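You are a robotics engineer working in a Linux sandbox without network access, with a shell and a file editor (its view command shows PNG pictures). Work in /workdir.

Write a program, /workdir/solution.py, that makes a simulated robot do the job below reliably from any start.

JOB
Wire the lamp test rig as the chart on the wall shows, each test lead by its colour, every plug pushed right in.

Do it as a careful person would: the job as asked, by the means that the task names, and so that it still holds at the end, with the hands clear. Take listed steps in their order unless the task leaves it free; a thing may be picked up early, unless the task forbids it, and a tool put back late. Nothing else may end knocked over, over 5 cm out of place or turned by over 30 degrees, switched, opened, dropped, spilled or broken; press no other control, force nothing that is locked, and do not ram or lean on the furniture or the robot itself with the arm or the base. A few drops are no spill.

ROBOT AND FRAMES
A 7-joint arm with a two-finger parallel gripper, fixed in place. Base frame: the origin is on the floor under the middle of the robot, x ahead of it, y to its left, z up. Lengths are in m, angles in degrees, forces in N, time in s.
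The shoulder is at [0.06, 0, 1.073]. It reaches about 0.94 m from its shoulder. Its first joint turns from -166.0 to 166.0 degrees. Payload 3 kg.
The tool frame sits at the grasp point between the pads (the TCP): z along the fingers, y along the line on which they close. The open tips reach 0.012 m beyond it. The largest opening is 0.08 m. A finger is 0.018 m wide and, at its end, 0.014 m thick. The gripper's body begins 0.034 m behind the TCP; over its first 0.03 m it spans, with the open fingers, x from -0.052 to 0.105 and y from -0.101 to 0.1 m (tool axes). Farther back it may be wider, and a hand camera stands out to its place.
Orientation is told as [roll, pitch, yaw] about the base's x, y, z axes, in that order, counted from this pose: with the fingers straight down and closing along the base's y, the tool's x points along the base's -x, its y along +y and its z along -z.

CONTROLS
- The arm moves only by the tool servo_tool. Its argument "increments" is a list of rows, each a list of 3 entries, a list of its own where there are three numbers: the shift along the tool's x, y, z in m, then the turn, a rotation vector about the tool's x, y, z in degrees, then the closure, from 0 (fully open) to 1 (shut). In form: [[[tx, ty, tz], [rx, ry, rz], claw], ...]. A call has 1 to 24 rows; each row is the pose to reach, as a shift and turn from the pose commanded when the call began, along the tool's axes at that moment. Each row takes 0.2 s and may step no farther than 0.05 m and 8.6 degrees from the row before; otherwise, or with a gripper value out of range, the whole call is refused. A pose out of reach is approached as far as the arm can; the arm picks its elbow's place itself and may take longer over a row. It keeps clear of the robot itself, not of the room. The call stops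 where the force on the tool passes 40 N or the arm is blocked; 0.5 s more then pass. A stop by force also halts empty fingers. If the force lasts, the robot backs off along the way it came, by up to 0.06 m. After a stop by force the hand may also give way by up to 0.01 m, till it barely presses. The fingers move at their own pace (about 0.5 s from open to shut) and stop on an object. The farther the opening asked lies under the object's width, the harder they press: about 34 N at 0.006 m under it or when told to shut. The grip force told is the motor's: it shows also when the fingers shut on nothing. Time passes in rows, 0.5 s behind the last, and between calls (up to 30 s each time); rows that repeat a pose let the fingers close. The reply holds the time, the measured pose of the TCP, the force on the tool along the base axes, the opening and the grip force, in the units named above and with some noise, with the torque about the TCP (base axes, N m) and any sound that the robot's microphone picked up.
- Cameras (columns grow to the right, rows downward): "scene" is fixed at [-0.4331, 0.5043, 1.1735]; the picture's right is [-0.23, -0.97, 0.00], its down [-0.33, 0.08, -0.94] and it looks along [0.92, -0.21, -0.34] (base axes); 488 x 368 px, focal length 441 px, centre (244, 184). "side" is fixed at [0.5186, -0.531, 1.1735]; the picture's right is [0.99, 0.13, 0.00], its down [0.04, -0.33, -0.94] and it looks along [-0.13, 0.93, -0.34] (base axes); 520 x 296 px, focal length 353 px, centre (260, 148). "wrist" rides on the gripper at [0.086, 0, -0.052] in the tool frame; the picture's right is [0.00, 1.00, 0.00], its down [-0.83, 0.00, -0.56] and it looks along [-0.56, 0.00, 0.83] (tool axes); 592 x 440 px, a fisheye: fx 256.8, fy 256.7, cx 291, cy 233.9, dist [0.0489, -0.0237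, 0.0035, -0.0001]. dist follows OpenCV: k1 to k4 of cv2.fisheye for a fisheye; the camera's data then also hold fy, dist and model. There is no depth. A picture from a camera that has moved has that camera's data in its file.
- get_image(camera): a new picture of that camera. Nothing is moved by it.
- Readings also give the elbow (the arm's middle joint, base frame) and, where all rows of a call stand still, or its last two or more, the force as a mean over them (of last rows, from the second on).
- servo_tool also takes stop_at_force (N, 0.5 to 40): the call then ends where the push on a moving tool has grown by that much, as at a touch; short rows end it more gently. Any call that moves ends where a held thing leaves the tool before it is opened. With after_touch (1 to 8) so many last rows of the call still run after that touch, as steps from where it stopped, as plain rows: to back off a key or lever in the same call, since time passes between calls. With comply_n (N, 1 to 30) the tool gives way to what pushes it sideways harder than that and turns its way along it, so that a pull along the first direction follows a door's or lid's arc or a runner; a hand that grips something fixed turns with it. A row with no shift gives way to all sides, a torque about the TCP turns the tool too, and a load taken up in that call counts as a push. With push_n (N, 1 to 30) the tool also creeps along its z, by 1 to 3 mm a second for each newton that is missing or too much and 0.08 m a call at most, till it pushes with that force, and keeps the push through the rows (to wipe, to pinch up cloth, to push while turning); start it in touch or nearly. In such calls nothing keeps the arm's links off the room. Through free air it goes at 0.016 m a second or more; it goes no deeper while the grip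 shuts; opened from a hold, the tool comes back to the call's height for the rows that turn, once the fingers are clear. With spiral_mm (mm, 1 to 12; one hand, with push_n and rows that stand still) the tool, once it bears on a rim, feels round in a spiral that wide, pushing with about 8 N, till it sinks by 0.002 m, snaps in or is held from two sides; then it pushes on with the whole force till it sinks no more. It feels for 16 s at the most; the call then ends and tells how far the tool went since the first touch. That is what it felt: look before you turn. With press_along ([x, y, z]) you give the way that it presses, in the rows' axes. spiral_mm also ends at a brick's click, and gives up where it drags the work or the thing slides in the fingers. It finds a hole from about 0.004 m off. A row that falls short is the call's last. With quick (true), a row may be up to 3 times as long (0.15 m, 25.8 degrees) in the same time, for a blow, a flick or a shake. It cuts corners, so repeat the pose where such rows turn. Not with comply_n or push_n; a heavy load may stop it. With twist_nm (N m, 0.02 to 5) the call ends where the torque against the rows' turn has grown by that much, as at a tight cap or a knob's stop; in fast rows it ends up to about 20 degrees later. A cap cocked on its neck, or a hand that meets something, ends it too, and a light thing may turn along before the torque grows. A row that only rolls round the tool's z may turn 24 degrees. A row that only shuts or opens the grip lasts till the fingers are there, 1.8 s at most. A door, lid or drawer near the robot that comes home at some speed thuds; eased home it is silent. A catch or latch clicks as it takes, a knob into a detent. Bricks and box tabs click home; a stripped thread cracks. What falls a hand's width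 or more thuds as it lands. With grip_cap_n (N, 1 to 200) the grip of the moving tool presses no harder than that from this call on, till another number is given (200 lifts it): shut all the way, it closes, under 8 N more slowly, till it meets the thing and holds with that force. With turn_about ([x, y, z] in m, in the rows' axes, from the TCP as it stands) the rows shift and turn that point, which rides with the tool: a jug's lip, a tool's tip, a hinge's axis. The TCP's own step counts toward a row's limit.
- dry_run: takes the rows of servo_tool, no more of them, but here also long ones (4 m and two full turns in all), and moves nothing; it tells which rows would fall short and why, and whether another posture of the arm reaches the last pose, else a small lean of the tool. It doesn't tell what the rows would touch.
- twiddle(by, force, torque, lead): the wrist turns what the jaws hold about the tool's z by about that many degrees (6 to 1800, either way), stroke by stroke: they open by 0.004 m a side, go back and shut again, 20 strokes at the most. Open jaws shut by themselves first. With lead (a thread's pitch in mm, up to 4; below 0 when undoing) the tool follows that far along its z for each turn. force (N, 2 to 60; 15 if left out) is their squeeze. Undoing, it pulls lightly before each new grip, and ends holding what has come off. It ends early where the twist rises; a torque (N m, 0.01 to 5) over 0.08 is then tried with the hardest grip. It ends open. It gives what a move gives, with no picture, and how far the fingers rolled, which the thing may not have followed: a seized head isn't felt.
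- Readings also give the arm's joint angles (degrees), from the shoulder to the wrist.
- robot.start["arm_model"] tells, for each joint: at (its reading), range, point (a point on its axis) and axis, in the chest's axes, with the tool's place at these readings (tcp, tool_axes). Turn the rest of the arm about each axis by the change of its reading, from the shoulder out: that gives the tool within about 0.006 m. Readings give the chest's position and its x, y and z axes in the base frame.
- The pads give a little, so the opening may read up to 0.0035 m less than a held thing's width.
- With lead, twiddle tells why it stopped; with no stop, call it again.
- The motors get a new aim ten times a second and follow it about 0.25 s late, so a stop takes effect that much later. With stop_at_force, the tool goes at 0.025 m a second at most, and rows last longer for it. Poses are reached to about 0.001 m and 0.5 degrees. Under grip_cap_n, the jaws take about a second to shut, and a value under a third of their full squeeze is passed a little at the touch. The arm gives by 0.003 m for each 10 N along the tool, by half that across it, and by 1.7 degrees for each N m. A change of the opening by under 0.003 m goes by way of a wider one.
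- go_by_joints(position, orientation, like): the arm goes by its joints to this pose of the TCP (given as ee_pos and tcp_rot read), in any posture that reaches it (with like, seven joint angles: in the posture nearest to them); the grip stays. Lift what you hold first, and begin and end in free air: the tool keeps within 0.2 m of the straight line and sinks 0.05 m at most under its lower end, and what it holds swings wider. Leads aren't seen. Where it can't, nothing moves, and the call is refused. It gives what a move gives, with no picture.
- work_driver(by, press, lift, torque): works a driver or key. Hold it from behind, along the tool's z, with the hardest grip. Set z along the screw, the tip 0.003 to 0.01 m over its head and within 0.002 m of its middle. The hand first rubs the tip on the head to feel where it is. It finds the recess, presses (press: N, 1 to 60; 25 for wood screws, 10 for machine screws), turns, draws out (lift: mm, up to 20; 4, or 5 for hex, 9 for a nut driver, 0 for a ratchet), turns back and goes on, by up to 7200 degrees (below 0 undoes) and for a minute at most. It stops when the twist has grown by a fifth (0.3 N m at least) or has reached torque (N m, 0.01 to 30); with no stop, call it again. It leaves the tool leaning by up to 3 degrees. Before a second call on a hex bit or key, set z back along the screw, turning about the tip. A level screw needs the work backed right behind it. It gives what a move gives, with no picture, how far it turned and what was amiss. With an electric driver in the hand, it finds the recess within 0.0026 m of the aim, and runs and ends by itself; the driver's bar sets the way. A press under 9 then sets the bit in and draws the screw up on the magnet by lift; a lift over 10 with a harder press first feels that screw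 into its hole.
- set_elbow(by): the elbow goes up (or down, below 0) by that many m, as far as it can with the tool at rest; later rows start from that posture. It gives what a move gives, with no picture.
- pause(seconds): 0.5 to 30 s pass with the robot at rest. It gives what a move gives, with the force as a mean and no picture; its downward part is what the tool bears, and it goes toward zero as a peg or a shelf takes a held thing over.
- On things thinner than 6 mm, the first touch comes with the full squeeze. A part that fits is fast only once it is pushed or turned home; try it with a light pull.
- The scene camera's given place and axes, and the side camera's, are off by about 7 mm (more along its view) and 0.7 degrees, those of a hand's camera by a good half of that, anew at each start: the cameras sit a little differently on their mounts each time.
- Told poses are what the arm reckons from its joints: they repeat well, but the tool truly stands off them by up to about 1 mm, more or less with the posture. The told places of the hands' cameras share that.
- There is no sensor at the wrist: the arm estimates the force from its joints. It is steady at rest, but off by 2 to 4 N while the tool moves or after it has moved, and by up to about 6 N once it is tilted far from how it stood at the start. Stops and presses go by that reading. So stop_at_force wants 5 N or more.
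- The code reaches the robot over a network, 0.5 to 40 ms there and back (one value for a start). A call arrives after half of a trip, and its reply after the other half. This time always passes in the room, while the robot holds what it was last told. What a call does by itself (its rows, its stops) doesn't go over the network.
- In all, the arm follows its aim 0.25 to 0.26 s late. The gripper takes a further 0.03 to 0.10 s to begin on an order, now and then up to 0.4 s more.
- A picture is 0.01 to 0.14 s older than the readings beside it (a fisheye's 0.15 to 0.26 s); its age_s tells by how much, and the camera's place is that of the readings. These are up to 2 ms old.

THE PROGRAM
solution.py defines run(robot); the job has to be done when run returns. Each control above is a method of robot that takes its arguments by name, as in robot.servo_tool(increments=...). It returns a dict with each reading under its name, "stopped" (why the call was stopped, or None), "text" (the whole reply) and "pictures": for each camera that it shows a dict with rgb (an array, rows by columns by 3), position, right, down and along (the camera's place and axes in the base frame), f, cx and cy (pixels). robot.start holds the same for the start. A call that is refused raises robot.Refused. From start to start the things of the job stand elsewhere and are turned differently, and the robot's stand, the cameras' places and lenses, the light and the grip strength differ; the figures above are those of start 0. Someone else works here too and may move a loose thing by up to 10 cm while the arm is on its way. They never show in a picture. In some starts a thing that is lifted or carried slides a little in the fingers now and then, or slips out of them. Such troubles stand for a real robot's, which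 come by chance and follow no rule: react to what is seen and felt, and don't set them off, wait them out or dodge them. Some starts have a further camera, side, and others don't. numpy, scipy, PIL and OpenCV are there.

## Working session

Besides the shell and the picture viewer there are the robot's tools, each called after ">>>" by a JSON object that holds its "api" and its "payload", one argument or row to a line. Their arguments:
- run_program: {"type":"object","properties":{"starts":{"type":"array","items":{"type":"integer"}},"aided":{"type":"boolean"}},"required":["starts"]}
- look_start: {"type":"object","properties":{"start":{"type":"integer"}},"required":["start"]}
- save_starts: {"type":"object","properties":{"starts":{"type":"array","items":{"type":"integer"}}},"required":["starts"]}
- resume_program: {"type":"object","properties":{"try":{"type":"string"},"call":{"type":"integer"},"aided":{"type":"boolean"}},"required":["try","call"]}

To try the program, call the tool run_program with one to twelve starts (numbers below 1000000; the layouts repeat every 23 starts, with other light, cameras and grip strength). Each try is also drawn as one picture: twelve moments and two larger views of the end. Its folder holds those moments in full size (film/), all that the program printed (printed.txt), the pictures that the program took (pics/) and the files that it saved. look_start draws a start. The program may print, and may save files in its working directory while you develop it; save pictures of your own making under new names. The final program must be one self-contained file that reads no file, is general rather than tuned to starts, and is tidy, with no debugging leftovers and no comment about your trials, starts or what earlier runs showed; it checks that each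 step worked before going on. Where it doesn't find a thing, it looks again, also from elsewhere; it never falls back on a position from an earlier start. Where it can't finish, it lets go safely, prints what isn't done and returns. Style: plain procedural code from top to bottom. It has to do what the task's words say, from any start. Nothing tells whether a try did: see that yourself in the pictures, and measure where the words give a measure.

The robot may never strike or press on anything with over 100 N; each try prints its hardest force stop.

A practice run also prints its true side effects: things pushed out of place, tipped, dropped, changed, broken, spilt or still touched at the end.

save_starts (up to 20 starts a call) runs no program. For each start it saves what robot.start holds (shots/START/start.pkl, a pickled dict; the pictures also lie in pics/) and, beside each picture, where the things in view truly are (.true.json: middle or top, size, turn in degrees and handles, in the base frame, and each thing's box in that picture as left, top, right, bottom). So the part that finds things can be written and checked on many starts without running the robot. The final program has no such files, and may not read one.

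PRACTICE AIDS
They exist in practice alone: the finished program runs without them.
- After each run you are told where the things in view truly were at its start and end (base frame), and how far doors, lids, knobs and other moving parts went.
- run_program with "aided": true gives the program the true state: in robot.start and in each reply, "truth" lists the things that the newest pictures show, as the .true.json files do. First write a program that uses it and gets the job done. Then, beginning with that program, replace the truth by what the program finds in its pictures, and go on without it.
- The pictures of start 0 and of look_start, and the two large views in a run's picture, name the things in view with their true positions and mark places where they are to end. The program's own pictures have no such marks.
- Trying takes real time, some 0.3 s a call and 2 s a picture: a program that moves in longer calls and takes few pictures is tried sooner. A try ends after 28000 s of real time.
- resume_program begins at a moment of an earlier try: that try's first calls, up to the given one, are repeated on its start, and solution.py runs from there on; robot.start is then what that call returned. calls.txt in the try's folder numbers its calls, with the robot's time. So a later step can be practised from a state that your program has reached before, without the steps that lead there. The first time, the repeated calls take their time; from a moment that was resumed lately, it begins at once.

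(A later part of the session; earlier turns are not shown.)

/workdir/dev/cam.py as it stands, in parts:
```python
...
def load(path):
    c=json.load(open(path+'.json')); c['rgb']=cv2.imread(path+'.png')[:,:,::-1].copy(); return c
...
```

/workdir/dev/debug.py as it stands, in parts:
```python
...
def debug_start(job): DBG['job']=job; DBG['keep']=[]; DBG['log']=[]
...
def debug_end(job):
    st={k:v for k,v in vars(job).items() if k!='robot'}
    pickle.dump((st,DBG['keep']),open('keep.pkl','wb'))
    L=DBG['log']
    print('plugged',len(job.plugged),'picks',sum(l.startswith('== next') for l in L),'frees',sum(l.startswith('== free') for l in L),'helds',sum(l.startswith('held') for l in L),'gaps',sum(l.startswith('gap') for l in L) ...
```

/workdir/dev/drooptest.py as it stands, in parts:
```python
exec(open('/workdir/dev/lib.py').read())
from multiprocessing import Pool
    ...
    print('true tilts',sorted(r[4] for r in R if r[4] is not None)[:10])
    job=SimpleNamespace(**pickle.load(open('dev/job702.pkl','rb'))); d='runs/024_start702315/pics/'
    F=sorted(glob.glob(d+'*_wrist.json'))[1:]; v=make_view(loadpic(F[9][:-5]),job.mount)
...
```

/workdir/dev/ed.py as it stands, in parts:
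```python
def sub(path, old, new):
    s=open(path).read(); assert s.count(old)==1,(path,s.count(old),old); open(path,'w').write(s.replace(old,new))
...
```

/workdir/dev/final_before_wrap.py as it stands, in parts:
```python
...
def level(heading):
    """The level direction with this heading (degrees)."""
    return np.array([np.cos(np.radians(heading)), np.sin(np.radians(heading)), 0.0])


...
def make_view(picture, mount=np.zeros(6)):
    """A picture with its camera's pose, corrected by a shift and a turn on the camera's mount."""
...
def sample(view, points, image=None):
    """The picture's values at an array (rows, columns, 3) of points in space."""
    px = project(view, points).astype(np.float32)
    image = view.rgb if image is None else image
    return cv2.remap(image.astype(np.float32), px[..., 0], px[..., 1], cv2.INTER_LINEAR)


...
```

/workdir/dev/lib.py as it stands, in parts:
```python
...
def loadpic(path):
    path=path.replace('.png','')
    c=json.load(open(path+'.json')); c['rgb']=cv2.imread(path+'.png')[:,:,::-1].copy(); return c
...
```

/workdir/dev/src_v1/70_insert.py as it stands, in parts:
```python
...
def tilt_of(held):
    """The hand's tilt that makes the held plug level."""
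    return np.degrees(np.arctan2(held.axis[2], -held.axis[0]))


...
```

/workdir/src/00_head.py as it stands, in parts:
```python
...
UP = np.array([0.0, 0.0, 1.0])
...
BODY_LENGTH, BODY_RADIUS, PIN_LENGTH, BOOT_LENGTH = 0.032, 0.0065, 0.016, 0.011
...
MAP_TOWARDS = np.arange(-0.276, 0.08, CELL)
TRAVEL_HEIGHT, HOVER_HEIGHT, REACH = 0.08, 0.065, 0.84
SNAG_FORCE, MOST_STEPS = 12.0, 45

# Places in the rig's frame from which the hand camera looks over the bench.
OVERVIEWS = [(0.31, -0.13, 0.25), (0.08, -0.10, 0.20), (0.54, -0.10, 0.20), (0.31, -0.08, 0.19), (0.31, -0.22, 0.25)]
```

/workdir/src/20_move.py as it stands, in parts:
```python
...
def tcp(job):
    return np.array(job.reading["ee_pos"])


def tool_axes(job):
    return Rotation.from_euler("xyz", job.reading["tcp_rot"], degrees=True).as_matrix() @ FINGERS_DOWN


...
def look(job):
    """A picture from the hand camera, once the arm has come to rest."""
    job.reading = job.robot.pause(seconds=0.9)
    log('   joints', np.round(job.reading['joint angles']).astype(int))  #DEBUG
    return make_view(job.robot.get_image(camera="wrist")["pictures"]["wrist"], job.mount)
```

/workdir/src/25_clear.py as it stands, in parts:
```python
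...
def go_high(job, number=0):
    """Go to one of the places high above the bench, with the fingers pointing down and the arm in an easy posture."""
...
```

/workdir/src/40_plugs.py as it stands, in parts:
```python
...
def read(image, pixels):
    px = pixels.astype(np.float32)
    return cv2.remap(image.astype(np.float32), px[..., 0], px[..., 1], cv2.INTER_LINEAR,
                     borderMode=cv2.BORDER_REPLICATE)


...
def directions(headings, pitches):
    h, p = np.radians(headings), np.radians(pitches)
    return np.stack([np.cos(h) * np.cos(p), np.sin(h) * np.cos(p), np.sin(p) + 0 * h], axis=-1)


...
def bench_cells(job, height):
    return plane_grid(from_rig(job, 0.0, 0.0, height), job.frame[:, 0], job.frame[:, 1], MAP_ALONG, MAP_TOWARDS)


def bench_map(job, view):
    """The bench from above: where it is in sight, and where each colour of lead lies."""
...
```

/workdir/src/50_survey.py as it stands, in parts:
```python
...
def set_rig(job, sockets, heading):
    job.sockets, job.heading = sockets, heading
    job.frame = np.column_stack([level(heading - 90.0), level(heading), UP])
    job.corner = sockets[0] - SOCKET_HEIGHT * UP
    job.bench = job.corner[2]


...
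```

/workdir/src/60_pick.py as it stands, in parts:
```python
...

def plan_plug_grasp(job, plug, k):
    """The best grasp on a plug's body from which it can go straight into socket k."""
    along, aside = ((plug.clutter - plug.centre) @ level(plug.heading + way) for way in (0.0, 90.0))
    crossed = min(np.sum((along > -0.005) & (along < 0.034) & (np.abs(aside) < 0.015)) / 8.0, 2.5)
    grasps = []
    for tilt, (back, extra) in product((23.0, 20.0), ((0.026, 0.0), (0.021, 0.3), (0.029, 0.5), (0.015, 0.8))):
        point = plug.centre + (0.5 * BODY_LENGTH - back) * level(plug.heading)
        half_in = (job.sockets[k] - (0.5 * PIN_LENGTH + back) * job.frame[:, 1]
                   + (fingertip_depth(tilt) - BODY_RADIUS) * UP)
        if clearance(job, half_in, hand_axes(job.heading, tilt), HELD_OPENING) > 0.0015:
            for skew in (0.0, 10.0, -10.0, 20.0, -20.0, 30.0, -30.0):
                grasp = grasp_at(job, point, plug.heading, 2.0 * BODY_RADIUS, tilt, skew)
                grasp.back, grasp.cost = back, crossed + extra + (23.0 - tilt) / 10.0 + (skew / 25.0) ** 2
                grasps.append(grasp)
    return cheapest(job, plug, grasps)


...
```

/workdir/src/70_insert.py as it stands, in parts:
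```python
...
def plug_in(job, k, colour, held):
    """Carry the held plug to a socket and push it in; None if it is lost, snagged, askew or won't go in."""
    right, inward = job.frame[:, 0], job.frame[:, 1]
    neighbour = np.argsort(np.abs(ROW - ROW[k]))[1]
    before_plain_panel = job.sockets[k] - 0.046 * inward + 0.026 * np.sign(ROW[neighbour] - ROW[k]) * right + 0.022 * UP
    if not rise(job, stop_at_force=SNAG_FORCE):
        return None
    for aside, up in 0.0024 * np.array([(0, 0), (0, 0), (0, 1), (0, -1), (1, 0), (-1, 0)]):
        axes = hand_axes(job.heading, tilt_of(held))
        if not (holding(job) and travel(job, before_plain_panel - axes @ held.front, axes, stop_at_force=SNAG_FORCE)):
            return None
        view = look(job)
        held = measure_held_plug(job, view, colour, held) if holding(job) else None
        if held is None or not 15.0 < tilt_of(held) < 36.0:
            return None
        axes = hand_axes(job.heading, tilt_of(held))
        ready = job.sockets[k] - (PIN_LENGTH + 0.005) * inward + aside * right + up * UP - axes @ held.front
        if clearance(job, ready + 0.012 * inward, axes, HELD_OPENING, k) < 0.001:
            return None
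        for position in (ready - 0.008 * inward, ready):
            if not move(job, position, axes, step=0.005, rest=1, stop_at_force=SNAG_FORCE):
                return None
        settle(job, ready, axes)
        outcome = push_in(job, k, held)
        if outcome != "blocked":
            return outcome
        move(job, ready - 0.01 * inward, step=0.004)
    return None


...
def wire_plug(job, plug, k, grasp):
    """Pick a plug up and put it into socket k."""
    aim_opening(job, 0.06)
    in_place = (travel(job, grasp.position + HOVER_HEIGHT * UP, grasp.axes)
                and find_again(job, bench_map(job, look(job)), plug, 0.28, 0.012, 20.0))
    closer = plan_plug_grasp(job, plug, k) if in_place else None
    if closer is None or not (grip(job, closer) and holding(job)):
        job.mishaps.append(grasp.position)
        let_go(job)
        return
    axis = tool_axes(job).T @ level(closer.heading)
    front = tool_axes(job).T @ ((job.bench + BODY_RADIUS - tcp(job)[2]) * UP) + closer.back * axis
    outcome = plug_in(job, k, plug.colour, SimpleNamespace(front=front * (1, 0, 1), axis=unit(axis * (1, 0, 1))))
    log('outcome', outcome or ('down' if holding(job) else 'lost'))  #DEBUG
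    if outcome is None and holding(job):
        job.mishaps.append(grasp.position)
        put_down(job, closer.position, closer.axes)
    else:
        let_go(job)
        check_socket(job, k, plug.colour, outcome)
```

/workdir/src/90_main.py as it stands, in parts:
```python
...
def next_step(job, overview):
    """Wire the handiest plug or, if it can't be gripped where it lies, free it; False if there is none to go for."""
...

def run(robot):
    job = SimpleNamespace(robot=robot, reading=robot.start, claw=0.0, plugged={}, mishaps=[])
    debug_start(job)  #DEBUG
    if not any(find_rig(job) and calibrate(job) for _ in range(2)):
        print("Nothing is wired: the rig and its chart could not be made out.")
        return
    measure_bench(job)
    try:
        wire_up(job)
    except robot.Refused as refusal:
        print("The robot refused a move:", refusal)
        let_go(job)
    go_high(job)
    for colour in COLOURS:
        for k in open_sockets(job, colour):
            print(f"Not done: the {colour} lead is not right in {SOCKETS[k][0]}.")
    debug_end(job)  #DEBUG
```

```bash
cd /workdir && cat runs/01[2-7]*/log.txt runs/019*/log.txt runs/021*/log.txt | grep '^held' | awk '{print int($NF)}' | sort -n | uniq -c | awk '{printf "%s:%s ",$2,$1}'; echo; cat runs/01[2-7]*/log.txt runs/019*/log.txt runs/021*/log.txt | grep -E '^held|^outcome' | awk '/^held/{t=t" "$NF; if($NF>27)f=1} /^outcome/{if(f)print t,$2; t="";f=0}' | tr '\n' ';'; echo; sed -n 462,474p runs/024_start702315/calls.txt | tr '\n' ';'
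python3 - <<'E'
exec(open('dev/ed.py').read())
sub('src/00_head.py','''SNAG_FORCE, MOST_STEPS = 12.0, 45
''','''SNAG_FORCE, MOST_STEPS = 12.0, 45

# A plug that rests on its pin lies nose down; gripped as if it lay flat, it points away from the hand camera.
NOSE_DOWN, END_ON_TILT = 13.0, 29.0
''')
sub('src/60_pick.py','''def plan_plug_grasp(job, plug, k):
    """The best grasp on a plug's body from which it can go straight into socket k."""
''','''def plan_plug_grasp(job, plug, k, droop=0.0):
    """The best grasp on a plug's body, which points down by `droop`, from which it can go straight into socket k."""
''')
sub('src/60_pick.py','''2.0 * BODY_RADIUS, tilt, skew)
''','''2.0 * BODY_RADIUS, tilt - droop, skew)
                grasp.position[2] += back * np.sin(np.radians(droop))
''')
sub('src/70_insert.py','''        if held is None or not 15.0 < tilt_of(held) < 36.0:
            return None
''','''        if held is not None and tilt_of(held) >= END_ON_TILT:
            job.droop[k] = NOSE_DOWN
        if held is None or not 15.0 < tilt_of(held) < END_ON_TILT:
            return None
''')
sub('src/70_insert.py','''    closer = plan_plug_grasp(job, plug, k) if in_place else None
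''','''    droop = job.droop.pop(k, 0.0)
    closer = plan_plug_grasp(job, plug, k, droop) if in_place else None
''')
sub('src/70_insert.py','''    axis = tool_axes(job).T @ level(closer.heading)
    front = tool_axes(job).T @ ((job.bench + BODY_RADIUS - tcp(job)[2]) * UP) + closer.back * axis
''','''    axis = tool_axes(job).T @ directions(closer.heading, -droop)
    front = tool_axes(job).T @ ((job.bench + BODY_RADIUS - tcp(job)[2]) * UP + closer.back * level(closer.heading))
''')
sub('src/90_main.py','plugged={}, mishaps=[])','plugged={}, mishaps=[], droop={})')
exec(open('dev/lib.py').read())
job=SimpleNamespace(**pickle.load(open('dev/job702.pkl','rb'))); F=sorted(glob.glob('runs/024_start702315/pics/*_wrist.json'))[1:]; v=make_view(loadpic(F[9][:-5]),job.mount)
rgb=np.median(sample(v,bench_cells(job,0.0)[(MAP_TOWARDS>-0.2)&(MAP_TOWARDS<-0.03),200:-200]),axis=(0,1))+6
open('dev/hook702.py','w').write(f'''
def run(robot):
    job = SimpleNamespace(robot=robot, reading=robot.pause(seconds=0.5), claw=0.25, mishaps=[], droop={{}}, mount=np.array({job.mount.tolist()}),
        plugged={{0:'red',2:'red',4:'yellow',5:'black',6:'yellow',7:'blue',8:'blue'}}, wiring={{'red':[0,2],'black':[1,5],'yellow':[4,6],'blue':[7,8]}}, bench_rgb=np.array({rgb.tolist()}))
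    set_rig(job, np.array({job.sockets.tolist()}), {float(job.heading)}); job.bench = 0.7401
    debug_start(job)
    for _ in range(5):
        go_high(job); next_step(job, bench_map(job, look(job)))
        if 1 in job.plugged: break
    go_high(job); debug_end(job)
''')
E
./build.sh dev/hook702.py
```

```text
9:1 11:1 12:1 16:2 19:1 20:4 21:5 22:34 23:217 24:138 25:26 26:12 27:1 28:1 29:8 30:2 32:1 
 32.6 25.6 home; 27.6 partly; 29.7 29.5 29.1 29.4 28.9 29.3 down; 30.3 23.6 home; 30.3 29.8 29.5 29.6 home;
462 644.3 s servo_tool;463 645.2 s servo_tool;464 646.1 s servo_tool;465 647.5 s servo_tool;466 648.6 s servo_tool;467 649.7 s servo_tool;468 650.8 s servo_tool;469 652.4 s servo_tool;470 654.4 s servo_tool;471 655.8 s pause;472 655.8 s get_image;473 658.2 s servo_tool;474 659.5 s servo_tool;
```

```bash
cd /workdir && ls && cat build.sh && cat dev/hook702.py && wc -l src/* && diff <(cat dev/final_v2.py) <(./build.sh final >/dev/null; cat solution.py) ; ./build.sh dev/hook702.py
```

```text
build.sh
dev
pics
runs
shots
solution.py
src
start0
view
#!/bin/bash
cd /workdir
if [ "$1" = final ]; then cat src/[0-9]*.py | grep -v '#DEBUG' > solution.py; else cat src/[0-9]*.py dev/debug.py $1 > solution.py; fi
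python3 -c "import ast;ast.parse(open('/workdir/solution.py').read())"

def run(robot):
    job = SimpleNamespace(robot=robot, reading=robot.pause(seconds=0.5), claw=0.25, mishaps=[], droop={}, mount=np.array([0.0017226321621539678, 0.004193673503470478, -0.0034848107688807365, -0.0025558719459634676, -0.0040966322113043675, -0.0017329417463007582]),
        plugged={0:'red',2:'red',4:'yellow',5:'black',6:'yellow',7:'blue',8:'blue'}, wiring={'red':[0,2],'black':[1,5],'yellow':[4,6],'blue':[7,8]}, bench_rgb=np.array([183.3037109375, 181.625, 146.9013671875]))
    set_rig(job, np.array([[0.3710822663427723, 0.667883269396708, 0.7876556618793248], [0.41349862870685067, 0.625446820395888, 0.7876556618793248], [0.4863133840985186, 0.5525975829444804, 0.7876556618793248], [0.5230742314807199, 0.5158193271437697, 0.7876556618793248], [0.5598350788629212, 0.47904107134305907, 0.7876556618793248], [0.6241665617817733, 0.4146791236918154, 0.7876556618793248], [0.6609274091639745, 0.37790086789110483, 0.7876556618793248], [0.6976882565461758, 0.34112261209039413, 0.7876556618793248], [0.7683821938196398, 0.2703951970890275, 0.7876556618793248], [0.8079707986927797, 0.23078784468826224, 0.7876556618793248]]), 44.98643675477694); job.bench = 0.7401
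    debug_start(job)
    for _ in range(5):
        go_high(job); next_step(job, bench_map(job, look(job)))
        if 1 in job.plugged: break
    go_high(job); debug_end(job)
   51 src/00_head.py
   95 src/10_geom.py
   89 src/20_move.py
  104 src/25_clear.py
   65 src/30_rig.py
   39 src/33_chart.py
   27 src/35_calib.py
  246 src/40_plugs.py
   93 src/50_survey.py
  121 src/60_pick.py
  123 src/70_insert.py
   97 src/80_free.py
   41 src/85_order.py
  103 src/90_main.py
 1294 total
44a45,47
> # A plug that rests on its pin lies nose down; gripped as if it lay flat, it points away from the hand camera.
> NOSE_DOWN, END_ON_TILT = 13.0, 29.0
> 
855,856c858,859
< def plan_plug_grasp(job, plug, k):
<     """The best grasp on a plug's body from which it can go straight into socket k."""
---
> def plan_plug_grasp(job, plug, k, droop=0.0):
>     """The best grasp on a plug's body, which points down by `droop`, from which it can go straight into socket k."""
866c869,870
<                 grasp = grasp_at(job, point, plug.heading, 2.0 * BODY_RADIUS, tilt, skew)
---
>                 grasp = grasp_at(job, point, plug.heading, 2.0 * BODY_RADIUS, tilt - droop, skew)
>                 grasp.position[2] += back * np.sin(np.radians(droop))
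957c961,963
<         if held is None or not 15.0 < tilt_of(held) < 36.0:
---
>         if held is not None and tilt_of(held) >= END_ON_TILT:
>             job.droop[k] = NOSE_DOWN
>         if held is None or not 15.0 < tilt_of(held) < END_ON_TILT:
1010c1016,1017
<     closer = plan_plug_grasp(job, plug, k) if in_place else None
---
>     droop = job.droop.pop(k, 0.0)
>     closer = plan_plug_grasp(job, plug, k, droop) if in_place else None
1015,1016c1022,1023
<     axis = tool_axes(job).T @ level(closer.heading)
<     front = tool_axes(job).T @ ((job.bench + BODY_RADIUS - tcp(job)[2]) * UP) + closer.back * axis
---
>     axis = tool_axes(job).T @ directions(closer.heading, -droop)
>     front = tool_axes(job).T @ ((job.bench + BODY_RADIUS - tcp(job)[2]) * UP + closer.back * level(closer.heading))
1241c1248
<     job = SimpleNamespace(robot=robot, reading=robot.start, claw=0.0, plugged={}, mishaps=[])
---
>     job = SimpleNamespace(robot=robot, reading=robot.start, claw=0.0, plugged={}, mishaps=[], droop={})
```

```bash
cd /workdir && cat src/60_pick.py src/70_insert.py
```

```text
# ---------------------------------------------------------------- picking up

def note_surroundings(job, bench, plug, plugs):
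    """Add to a plug the run of its cable, the leads lying over that, the other plugs and what else is close by."""
    plug.trace, plug.others = trace_cable(job, bench, plug), [p for p in plugs if p is not plug]
    cable = np.array([point for point, _ in plug.trace])
    foreign = {c: bench.leads[c] - bench.leads[plug.colour] for c in COLOURS if c != plug.colour}
    finely = np.linspace(cable, np.vstack([cable[1:], cable[-1:]]), 5)
    plug.beneath = [c for c in foreign if map_value(job, foreign[c], finely).max() > 0.4]
    taken = bench.any_lead > 0.45
    points = bench.cells[taken]
    from_cable = np.linalg.norm(points[:, None, :2] - cable[:, :2], axis=2).min(axis=1)
    along, aside = (np.abs((points - plug.centre) @ level(plug.heading + way)) for way in (0.0, 90.0))
    margin = 0.003 * (np.maximum(bench.leads[plug.colour], bench.leads["black"])[taken] > 0.3)
    own = ((along < 0.035) & (aside < 0.008 + margin)) | (from_cable < 0.004 + margin)
    own &= (np.max(list(foreign.values()), axis=0)[taken] < 0.85) | ((along < 0.035) & (aside < 0.003))
    plug.clutter = points[~own & (from_cable < 0.08)]


def grasp_at(job, point, heading, width, tilt, skew):
    """A grasp of something that lies at `point` along `heading`, with the hand turned by `skew` from it."""
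    slant = np.radians(abs(skew))
    return SimpleNamespace(position=np.array([point[0], point[1], job.bench + fingertip_depth(tilt) + 0.0003]),
                           heading=heading + skew, tilt=tilt, axes=hand_axes(heading + skew, tilt),
                           opening=width / np.cos(slant) + 0.022 * np.tan(slant) + 0.007)


def mishaps_near(job, point, radius):
    return sum(np.linalg.norm(place[:2] - point[:2]) < radius for place in job.mishaps)


def grasp_cost(job, plug, grasp):
    """How awkward a grasp is: 0 for a free one, infinite if the hand would hit something."""
    turn = wrap(grasp.heading - job.heading)
    if abs(turn) > 160.0 or not -105.0 < turn + job.heading - heading_of(grasp.position) < 170.0:
        return np.inf
    if clearance(job, grasp.position, grasp.axes, grasp.opening) < 0.003:
        return np.inf
    camera = grasp.position + grasp.axes @ CAMERA
    for other in plug.others + [plug]:
        along = np.clip((camera - other.centre) @ level(other.heading), -0.02, 0.016)
        if np.linalg.norm(camera - other.centre - along * level(other.heading)) < CAMERA_RADIUS + BODY_RADIUS + 0.001:
            return np.inf
    middle = grasp.position + 0.006 * np.sin(np.radians(grasp.tilt)) * level(grasp.heading)
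    along, aside = (np.abs((plug.clutter - middle) @ level(grasp.heading + way)) for way in (0.0, 90.0))
    under_fingers = np.sum((along < 0.011) & (aside < 0.5 * grasp.opening + 0.015)) * (CELL / 0.001) ** 2
    return min(under_fingers / 10.0, 3.0 + under_fingers / 100.0) + 1.3 * mishaps_near(job, grasp.position, 0.014)


def cheapest(job, plug, grasps):
    """The least awkward of these grasps, each of which comes with a cost of its own; None if none is possible."""
    best, best_cost = None, np.inf
    for grasp in sorted(grasps, key=lambda g: g.cost):
        if grasp.cost < best_cost:
            grasp.cost += grasp_cost(job, plug, grasp)
            if grasp.cost < best_cost:
                best, best_cost = grasp, grasp.cost
    return best


def plan_plug_grasp(job, plug, k, droop=0.0):
    """The best grasp on a plug's body, which points down by `droop`, from which it can go straight into socket k."""
    along, aside = ((plug.clutter - plug.centre) @ level(plug.heading + way) for way in (0.0, 90.0))
    crossed = min(np.sum((along > -0.005) & (along < 0.034) & (np.abs(aside) < 0.015)) / 8.0, 2.5)
    grasps = []
    for tilt, (back, extra) in product((23.0, 20.0), ((0.026, 0.0), (0.021, 0.3), (0.029, 0.5), (0.015, 0.8))):
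        point = plug.centre + (0.5 * BODY_LENGTH - back) * level(plug.heading)
        half_in = (job.sockets[k] - (0.5 * PIN_LENGTH + back) * job.frame[:, 1]
                   + (fingertip_depth(tilt) - BODY_RADIUS) * UP)
        if clearance(job, half_in, hand_axes(job.heading, tilt), HELD_OPENING) > 0.0015:
            for skew in (0.0, 10.0, -10.0, 20.0, -20.0, 30.0, -30.0):
                grasp = grasp_at(job, point, plug.heading, 2.0 * BODY_RADIUS, tilt - droop, skew)
                grasp.position[2] += back * np.sin(np.radians(droop))
                grasp.back, grasp.cost = back, crossed + extra + (23.0 - tilt) / 10.0 + (skew / 25.0) ** 2
                grasps.append(grasp)
    return cheapest(job, plug, grasps)


def find_again(job, bench, plug, least_fit, distance, angle):
    """Measure a plug anew in another picture; False if none is seen so well and so near to where it was."""
    near = find_plugs(job, bench, plug.colour, plug.centre)
    log('near', ' '.join(describe(job, p) for p in near))  #DEBUG
    check_truth(job, near[:1])  #DEBUG
    keep('near', bench.view, SimpleNamespace(**vars(plug)), near, truth_of(job))  #DEBUG
    for seen in near:
        moved, turned = np.linalg.norm(seen.centre - plug.centre), abs(wrap(seen.heading - plug.heading))
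        if seen.fit > least_fit and moved < distance and turned <= angle:
            plug.centre, plug.heading = seen.centre, seen.heading
            return True
    return False


def grip(job, grasp):
    """Come down on a grasp and shut the fingers; False if they didn't get down to the bench."""
    log('grasp', grasp.tilt, round(wrap(grasp.heading - job.heading)), getattr(grasp, 'back', None), round(grasp.opening, 3), round(grasp.cost, 2))  #DEBUG
    aim_opening(job, grasp.opening)
    above = grasp.position + 0.017 * UP
    if not move(job, above, grasp.axes, step=0.015, rest=1):
        return False
    settle(job, above, grasp.axes, 0.0006)
    descend(job, grasp.position, grasp.axes)
    log('down', ((to_rig(job, tcp(job)) - to_rig(job, grasp.position)) * 1000).round(1), job.reading['contact_force'])  #DEBUG
    if tcp(job)[2] > grasp.position[2] + 0.003:
        return False
    set_opening(job, 0.0)
    log('shut', job.reading['opening'], job.reading['grasp_force'], round(tcp(job)[2] - grasp.position[2], 4))  #DEBUG
    return True


def holding(job):
    return abs(job.reading["opening"] - HELD_OPENING) < 0.0017


def put_down(job, position, axes):
    """Lay what is held on the bench and let go."""
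    travel(job, position + HOVER_HEIGHT * UP, axes)
    move(job, position + 0.02 * UP, axes, step=0.015)
    descend(job, position + 0.002 * UP, axes, slow=0.008)
    let_go(job)


# ---------------------------------------------------------------- plugging in

def gap_of(job, k, held):
    """How far the held plug's body still is from the panel."""
    return (job.sockets[k] - tcp(job) - tool_axes(job) @ held.front) @ job.frame[:, 1]


def nudge(job, distance):
    """Shift the commanded pose towards the panel, keeping the strain that the arm has."""
    shift = tool_axes(job).T @ job.frame[:, 1] * distance
    count = int(np.clip(np.ceil(abs(distance) / 0.002), 1, 20))
    return servo(job, [[list(shift * min(n / count, 1.0)), [0, 0, 0], job.claw] for n in range(1, count + 2)])


def push_in(job, k, held):
    """Push the held plug till it is "home", "partly" in with no more room for the hand, or "blocked" outside."""
    inward, start, idle = job.frame[:, 1], tcp(job), force(job)
    room = 0.0
    while room < 0.035 and clearance(job, start + room * inward, tool_axes(job), HELD_OPENING, k) > 0.0015:
        room += 0.0005
    commanded = 0.0
    for _ in range(20):
        gap, push, gone = gap_of(job, k, held), (idle - force(job)) @ inward, (tcp(job) - start) @ inward
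        log('   push', np.round([gap * 1000, push, commanded * 1000, gone * 1000, room * 1000], 1), (to_rig(job, tcp(job) + tool_axes(job) @ held.front) - to_rig(job, job.sockets[k]))[[0, 2]].round(4) * 1000, ((force(job) - idle) @ job.frame)[[0, 2]].round(1))  #DEBUG
        resisted = push > (19.0 if gap < 0.0115 else 9.0) or commanded - gone > 0.012
        if resisted or gone > room - 0.0008 or gap < -0.005 or not holding(job):
            break
        step = min(0.005 if push < 4.0 and not 0.0135 < gap < 0.019 else 0.0028, room - gone)
        nudge(job, step)
        commanded += step
    strain = commanded - (tcp(job) - start) @ inward
    if strain > 0.001:
        nudge(job, -strain)
    return "blocked" if gap > 0.0105 else "home" if resisted else "partly"


def plug_in(job, k, colour, held):
    """Carry the held plug to a socket and push it in; None if it is lost, snagged, askew or won't go in."""
    right, inward = job.frame[:, 0], job.frame[:, 1]
    neighbour = np.argsort(np.abs(ROW - ROW[k]))[1]
    before_plain_panel = job.sockets[k] - 0.046 * inward + 0.026 * np.sign(ROW[neighbour] - ROW[k]) * right + 0.022 * UP
    if not rise(job, stop_at_force=SNAG_FORCE):
        return None
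    for aside, up in 0.0024 * np.array([(0, 0), (0, 0), (0, 1), (0, -1), (1, 0), (-1, 0)]):
        axes = hand_axes(job.heading, tilt_of(held))
        if not (holding(job) and travel(job, before_plain_panel - axes @ held.front, axes, stop_at_force=SNAG_FORCE)):
            return None
        view = look(job)
        held = measure_held_plug(job, view, colour, held) if holding(job) else None
        if held is not None and tilt_of(held) >= END_ON_TILT:
            job.droop[k] = NOSE_DOWN
        if held is None or not 15.0 < tilt_of(held) < END_ON_TILT:
            return None
        axes = hand_axes(job.heading, tilt_of(held))
        ready = job.sockets[k] - (PIN_LENGTH + 0.005) * inward + aside * right + up * UP - axes @ held.front
        if clearance(job, ready + 0.012 * inward, axes, HELD_OPENING, k) < 0.001:
            return None
        for position in (ready - 0.008 * inward, ready):
            if not move(job, position, axes, step=0.005, rest=1, stop_at_force=SNAG_FORCE):
                return None
        settle(job, ready, axes)
        outcome = push_in(job, k, held)
        if outcome != "blocked":
            return outcome
        move(job, ready - 0.01 * inward, step=0.004)
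    return None


def push_again(job, k, gap):
    """Grip a plug that stands out of its socket, with the hand leaning far back from the panel, and push it on."""
    inward, axes = job.frame[:, 1], hand_axes(job.heading, 31.0)
    position = job.sockets[k] - (gap + 0.026) * inward + 0.006 * UP
    outcome = "blocked"
    aim_opening(job, 0.026)
    if (travel(job, position + 0.035 * UP - 0.01 * inward, axes)
            and move(job, position, axes, step=0.005, stop_at_force=SNAG_FORCE)):
        settle(job, position, axes, 0.0005)
        set_opening(job, 0.0)
        outcome = push_in(job, k, SimpleNamespace(front=axes.T @ (0.026 * inward - 0.006 * UP), axis=axes.T @ inward))
    log('again', outcome)  #DEBUG
    let_go(job)
    return outcome


def check_socket(job, k, colour, outcome):
    """Look down on a socket, push its plug on unless it was felt and is seen to be home, and note if it is done."""
    job.plugged.pop(k, None)
    gap_before = np.inf
    for pushes_left in (3, 2, 1, 0):
        gap = measure_gap(job, look_down(job, ROW[k], 0.0), k, colour)
        if gap is None:
            return
        goes_no_further = outcome == "home" and gap_before - 0.0006 < gap < 0.0035
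        if goes_no_further or (gap < 0.002 and (outcome == "home" or not pushes_left)):
            job.plugged[k] = colour
            return
        if pushes_left:
            outcome, gap_before = push_again(job, k, gap), gap


def wire_plug(job, plug, k, grasp):
    """Pick a plug up and put it into socket k."""
    aim_opening(job, 0.06)
    in_place = (travel(job, grasp.position + HOVER_HEIGHT * UP, grasp.axes)
                and find_again(job, bench_map(job, look(job)), plug, 0.28, 0.012, 20.0))
    droop = job.droop.pop(k, 0.0)
    closer = plan_plug_grasp(job, plug, k, droop) if in_place else None
    if closer is None or not (grip(job, closer) and holding(job)):
        job.mishaps.append(grasp.position)
        let_go(job)
        return
    axis = tool_axes(job).T @ directions(closer.heading, -droop)
    front = tool_axes(job).T @ ((job.bench + BODY_RADIUS - tcp(job)[2]) * UP + closer.back * level(closer.heading))
    outcome = plug_in(job, k, plug.colour, SimpleNamespace(front=front * (1, 0, 1), axis=unit(axis * (1, 0, 1))))
    log('outcome', outcome or ('down' if holding(job) else 'lost'))  #DEBUG
    if outcome is None and holding(job):
        job.mishaps.append(grasp.position)
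        put_down(job, closer.position, closer.axes)
    else:
        let_go(job)
        check_socket(job, k, plug.colour, outcome)
```

>>> {"api": "resume_program", "payload": {
  "try": "024_start702315",
  "call": 472,
  "aided": true
}}

```text
start 702315: the program ran to its end; ended at 778 s after 83 calls; force stops 0; side effects: none; picture: runs/026_start702315/film.png
truly, at the start (base frame, m): red test lead middle [0.273, 0.387, 0.745]; red test plug middle [0.328, 0.494, 0.747], turned -49.0 degrees; red test plug middle [0.377, 0.436, 0.746], turned -39.0 degrees; black test lead middle [0.324, 0.395, 0.742]; black test plug middle [0.364, 0.537, 0.746], turned -51.0 degrees; black test plug middle [0.474, 0.407, 0.746], turned -51.0 degrees; yellow test lead middle [0.516, 0.278, 0.742]; yellow test plug middle [0.579, 0.383, 0.746], turned -55.0 degrees; yellow test plug middle [0.637, 0.301, 0.746], turned -55.0 degrees; blue test lead middle [0.614, 0.16, 0.742]; blue test plug middle [0.658, 0.274, 0.746], turned -45.0 degrees; blue test plug middle [0.728, 0.203, 0.746], turned -45.0 degrees
truly, at the end (base frame, m): red test lead middle [0.363, 0.526, 0.761]; red test plug middle [0.366, 0.663, 0.788], turned -45.0 degrees; red test plug middle [0.481, 0.547, 0.788], turned -45.0 degrees; black test lead middle [0.439, 0.452, 0.765]; black test plug middle [0.408, 0.62, 0.788], turned -45.0 degrees; black test plug middle [0.619, 0.409, 0.788], turned -45.0 degrees; yellow test lead middle [0.529, 0.35, 0.763]; yellow test plug middle [0.554, 0.474, 0.788], turned -45.0 degrees; yellow test plug middle [0.655, 0.373, 0.788], turned -45.0 degrees; blue test lead middle [0.652, 0.223, 0.764]; blue test plug middle [0.692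, 0.336, 0.788], turned -46.0 degrees; blue test plug middle [0.763, 0.265, 0.788], turned -45.0 degrees
plugged 8 picks 2 frees 1 helds 2 gaps 1 short 0 outcomes dh
```

```bash
cd /workdir && cat dev/show.sh; dev/show.sh runs/026_start702315 'grasp|held|outcome|shut|free|down|gap' | cut -c1-220
```

```text
#!/bin/bash
# show.sh rundir pattern
grep -vE '^   push|^down' $1/log.txt | sed 's/np.float64//g' | cut -c1-260 | awk '/joints/{j=$0; next} {if ($1=="near"||$1=="held"||$1=="gap") print $0, j; else print}' | sed 's/  */ /g' | grep -E "${2:-.}"
== free black 2.36 6.54 665.2
free [ 0.156 -0.159 0.014] [ 0.221 -0.228 0.014] 0.172 0.0 1.48
grasp 12.0 50 None 0.033 2.36
shut 0.0018 44.0 0.0003
grasp 23.0 16 0.026 0.02 0.0
shut 0.0117 43.9 -0.0001
held black [ 0.8 8.9 -6.3 0.2 0.1] 0.58 tilt 29.3 joints [ 64 36 -2 115 -37 9 52]
outcome down
grasp 10.0 4 0.026 0.02 1.3
shut 0.0112 43.7 -0.0003
held black [ 0.8 1.7 -4.7 0. -0.4] 0.6 tilt 27.6 joints [ 49 37 12 113 -56 15 65]
outcome home
gap 1 black -0.3 0.8 0.65 joints [ 36 43 32 86 -25 59 29]
```

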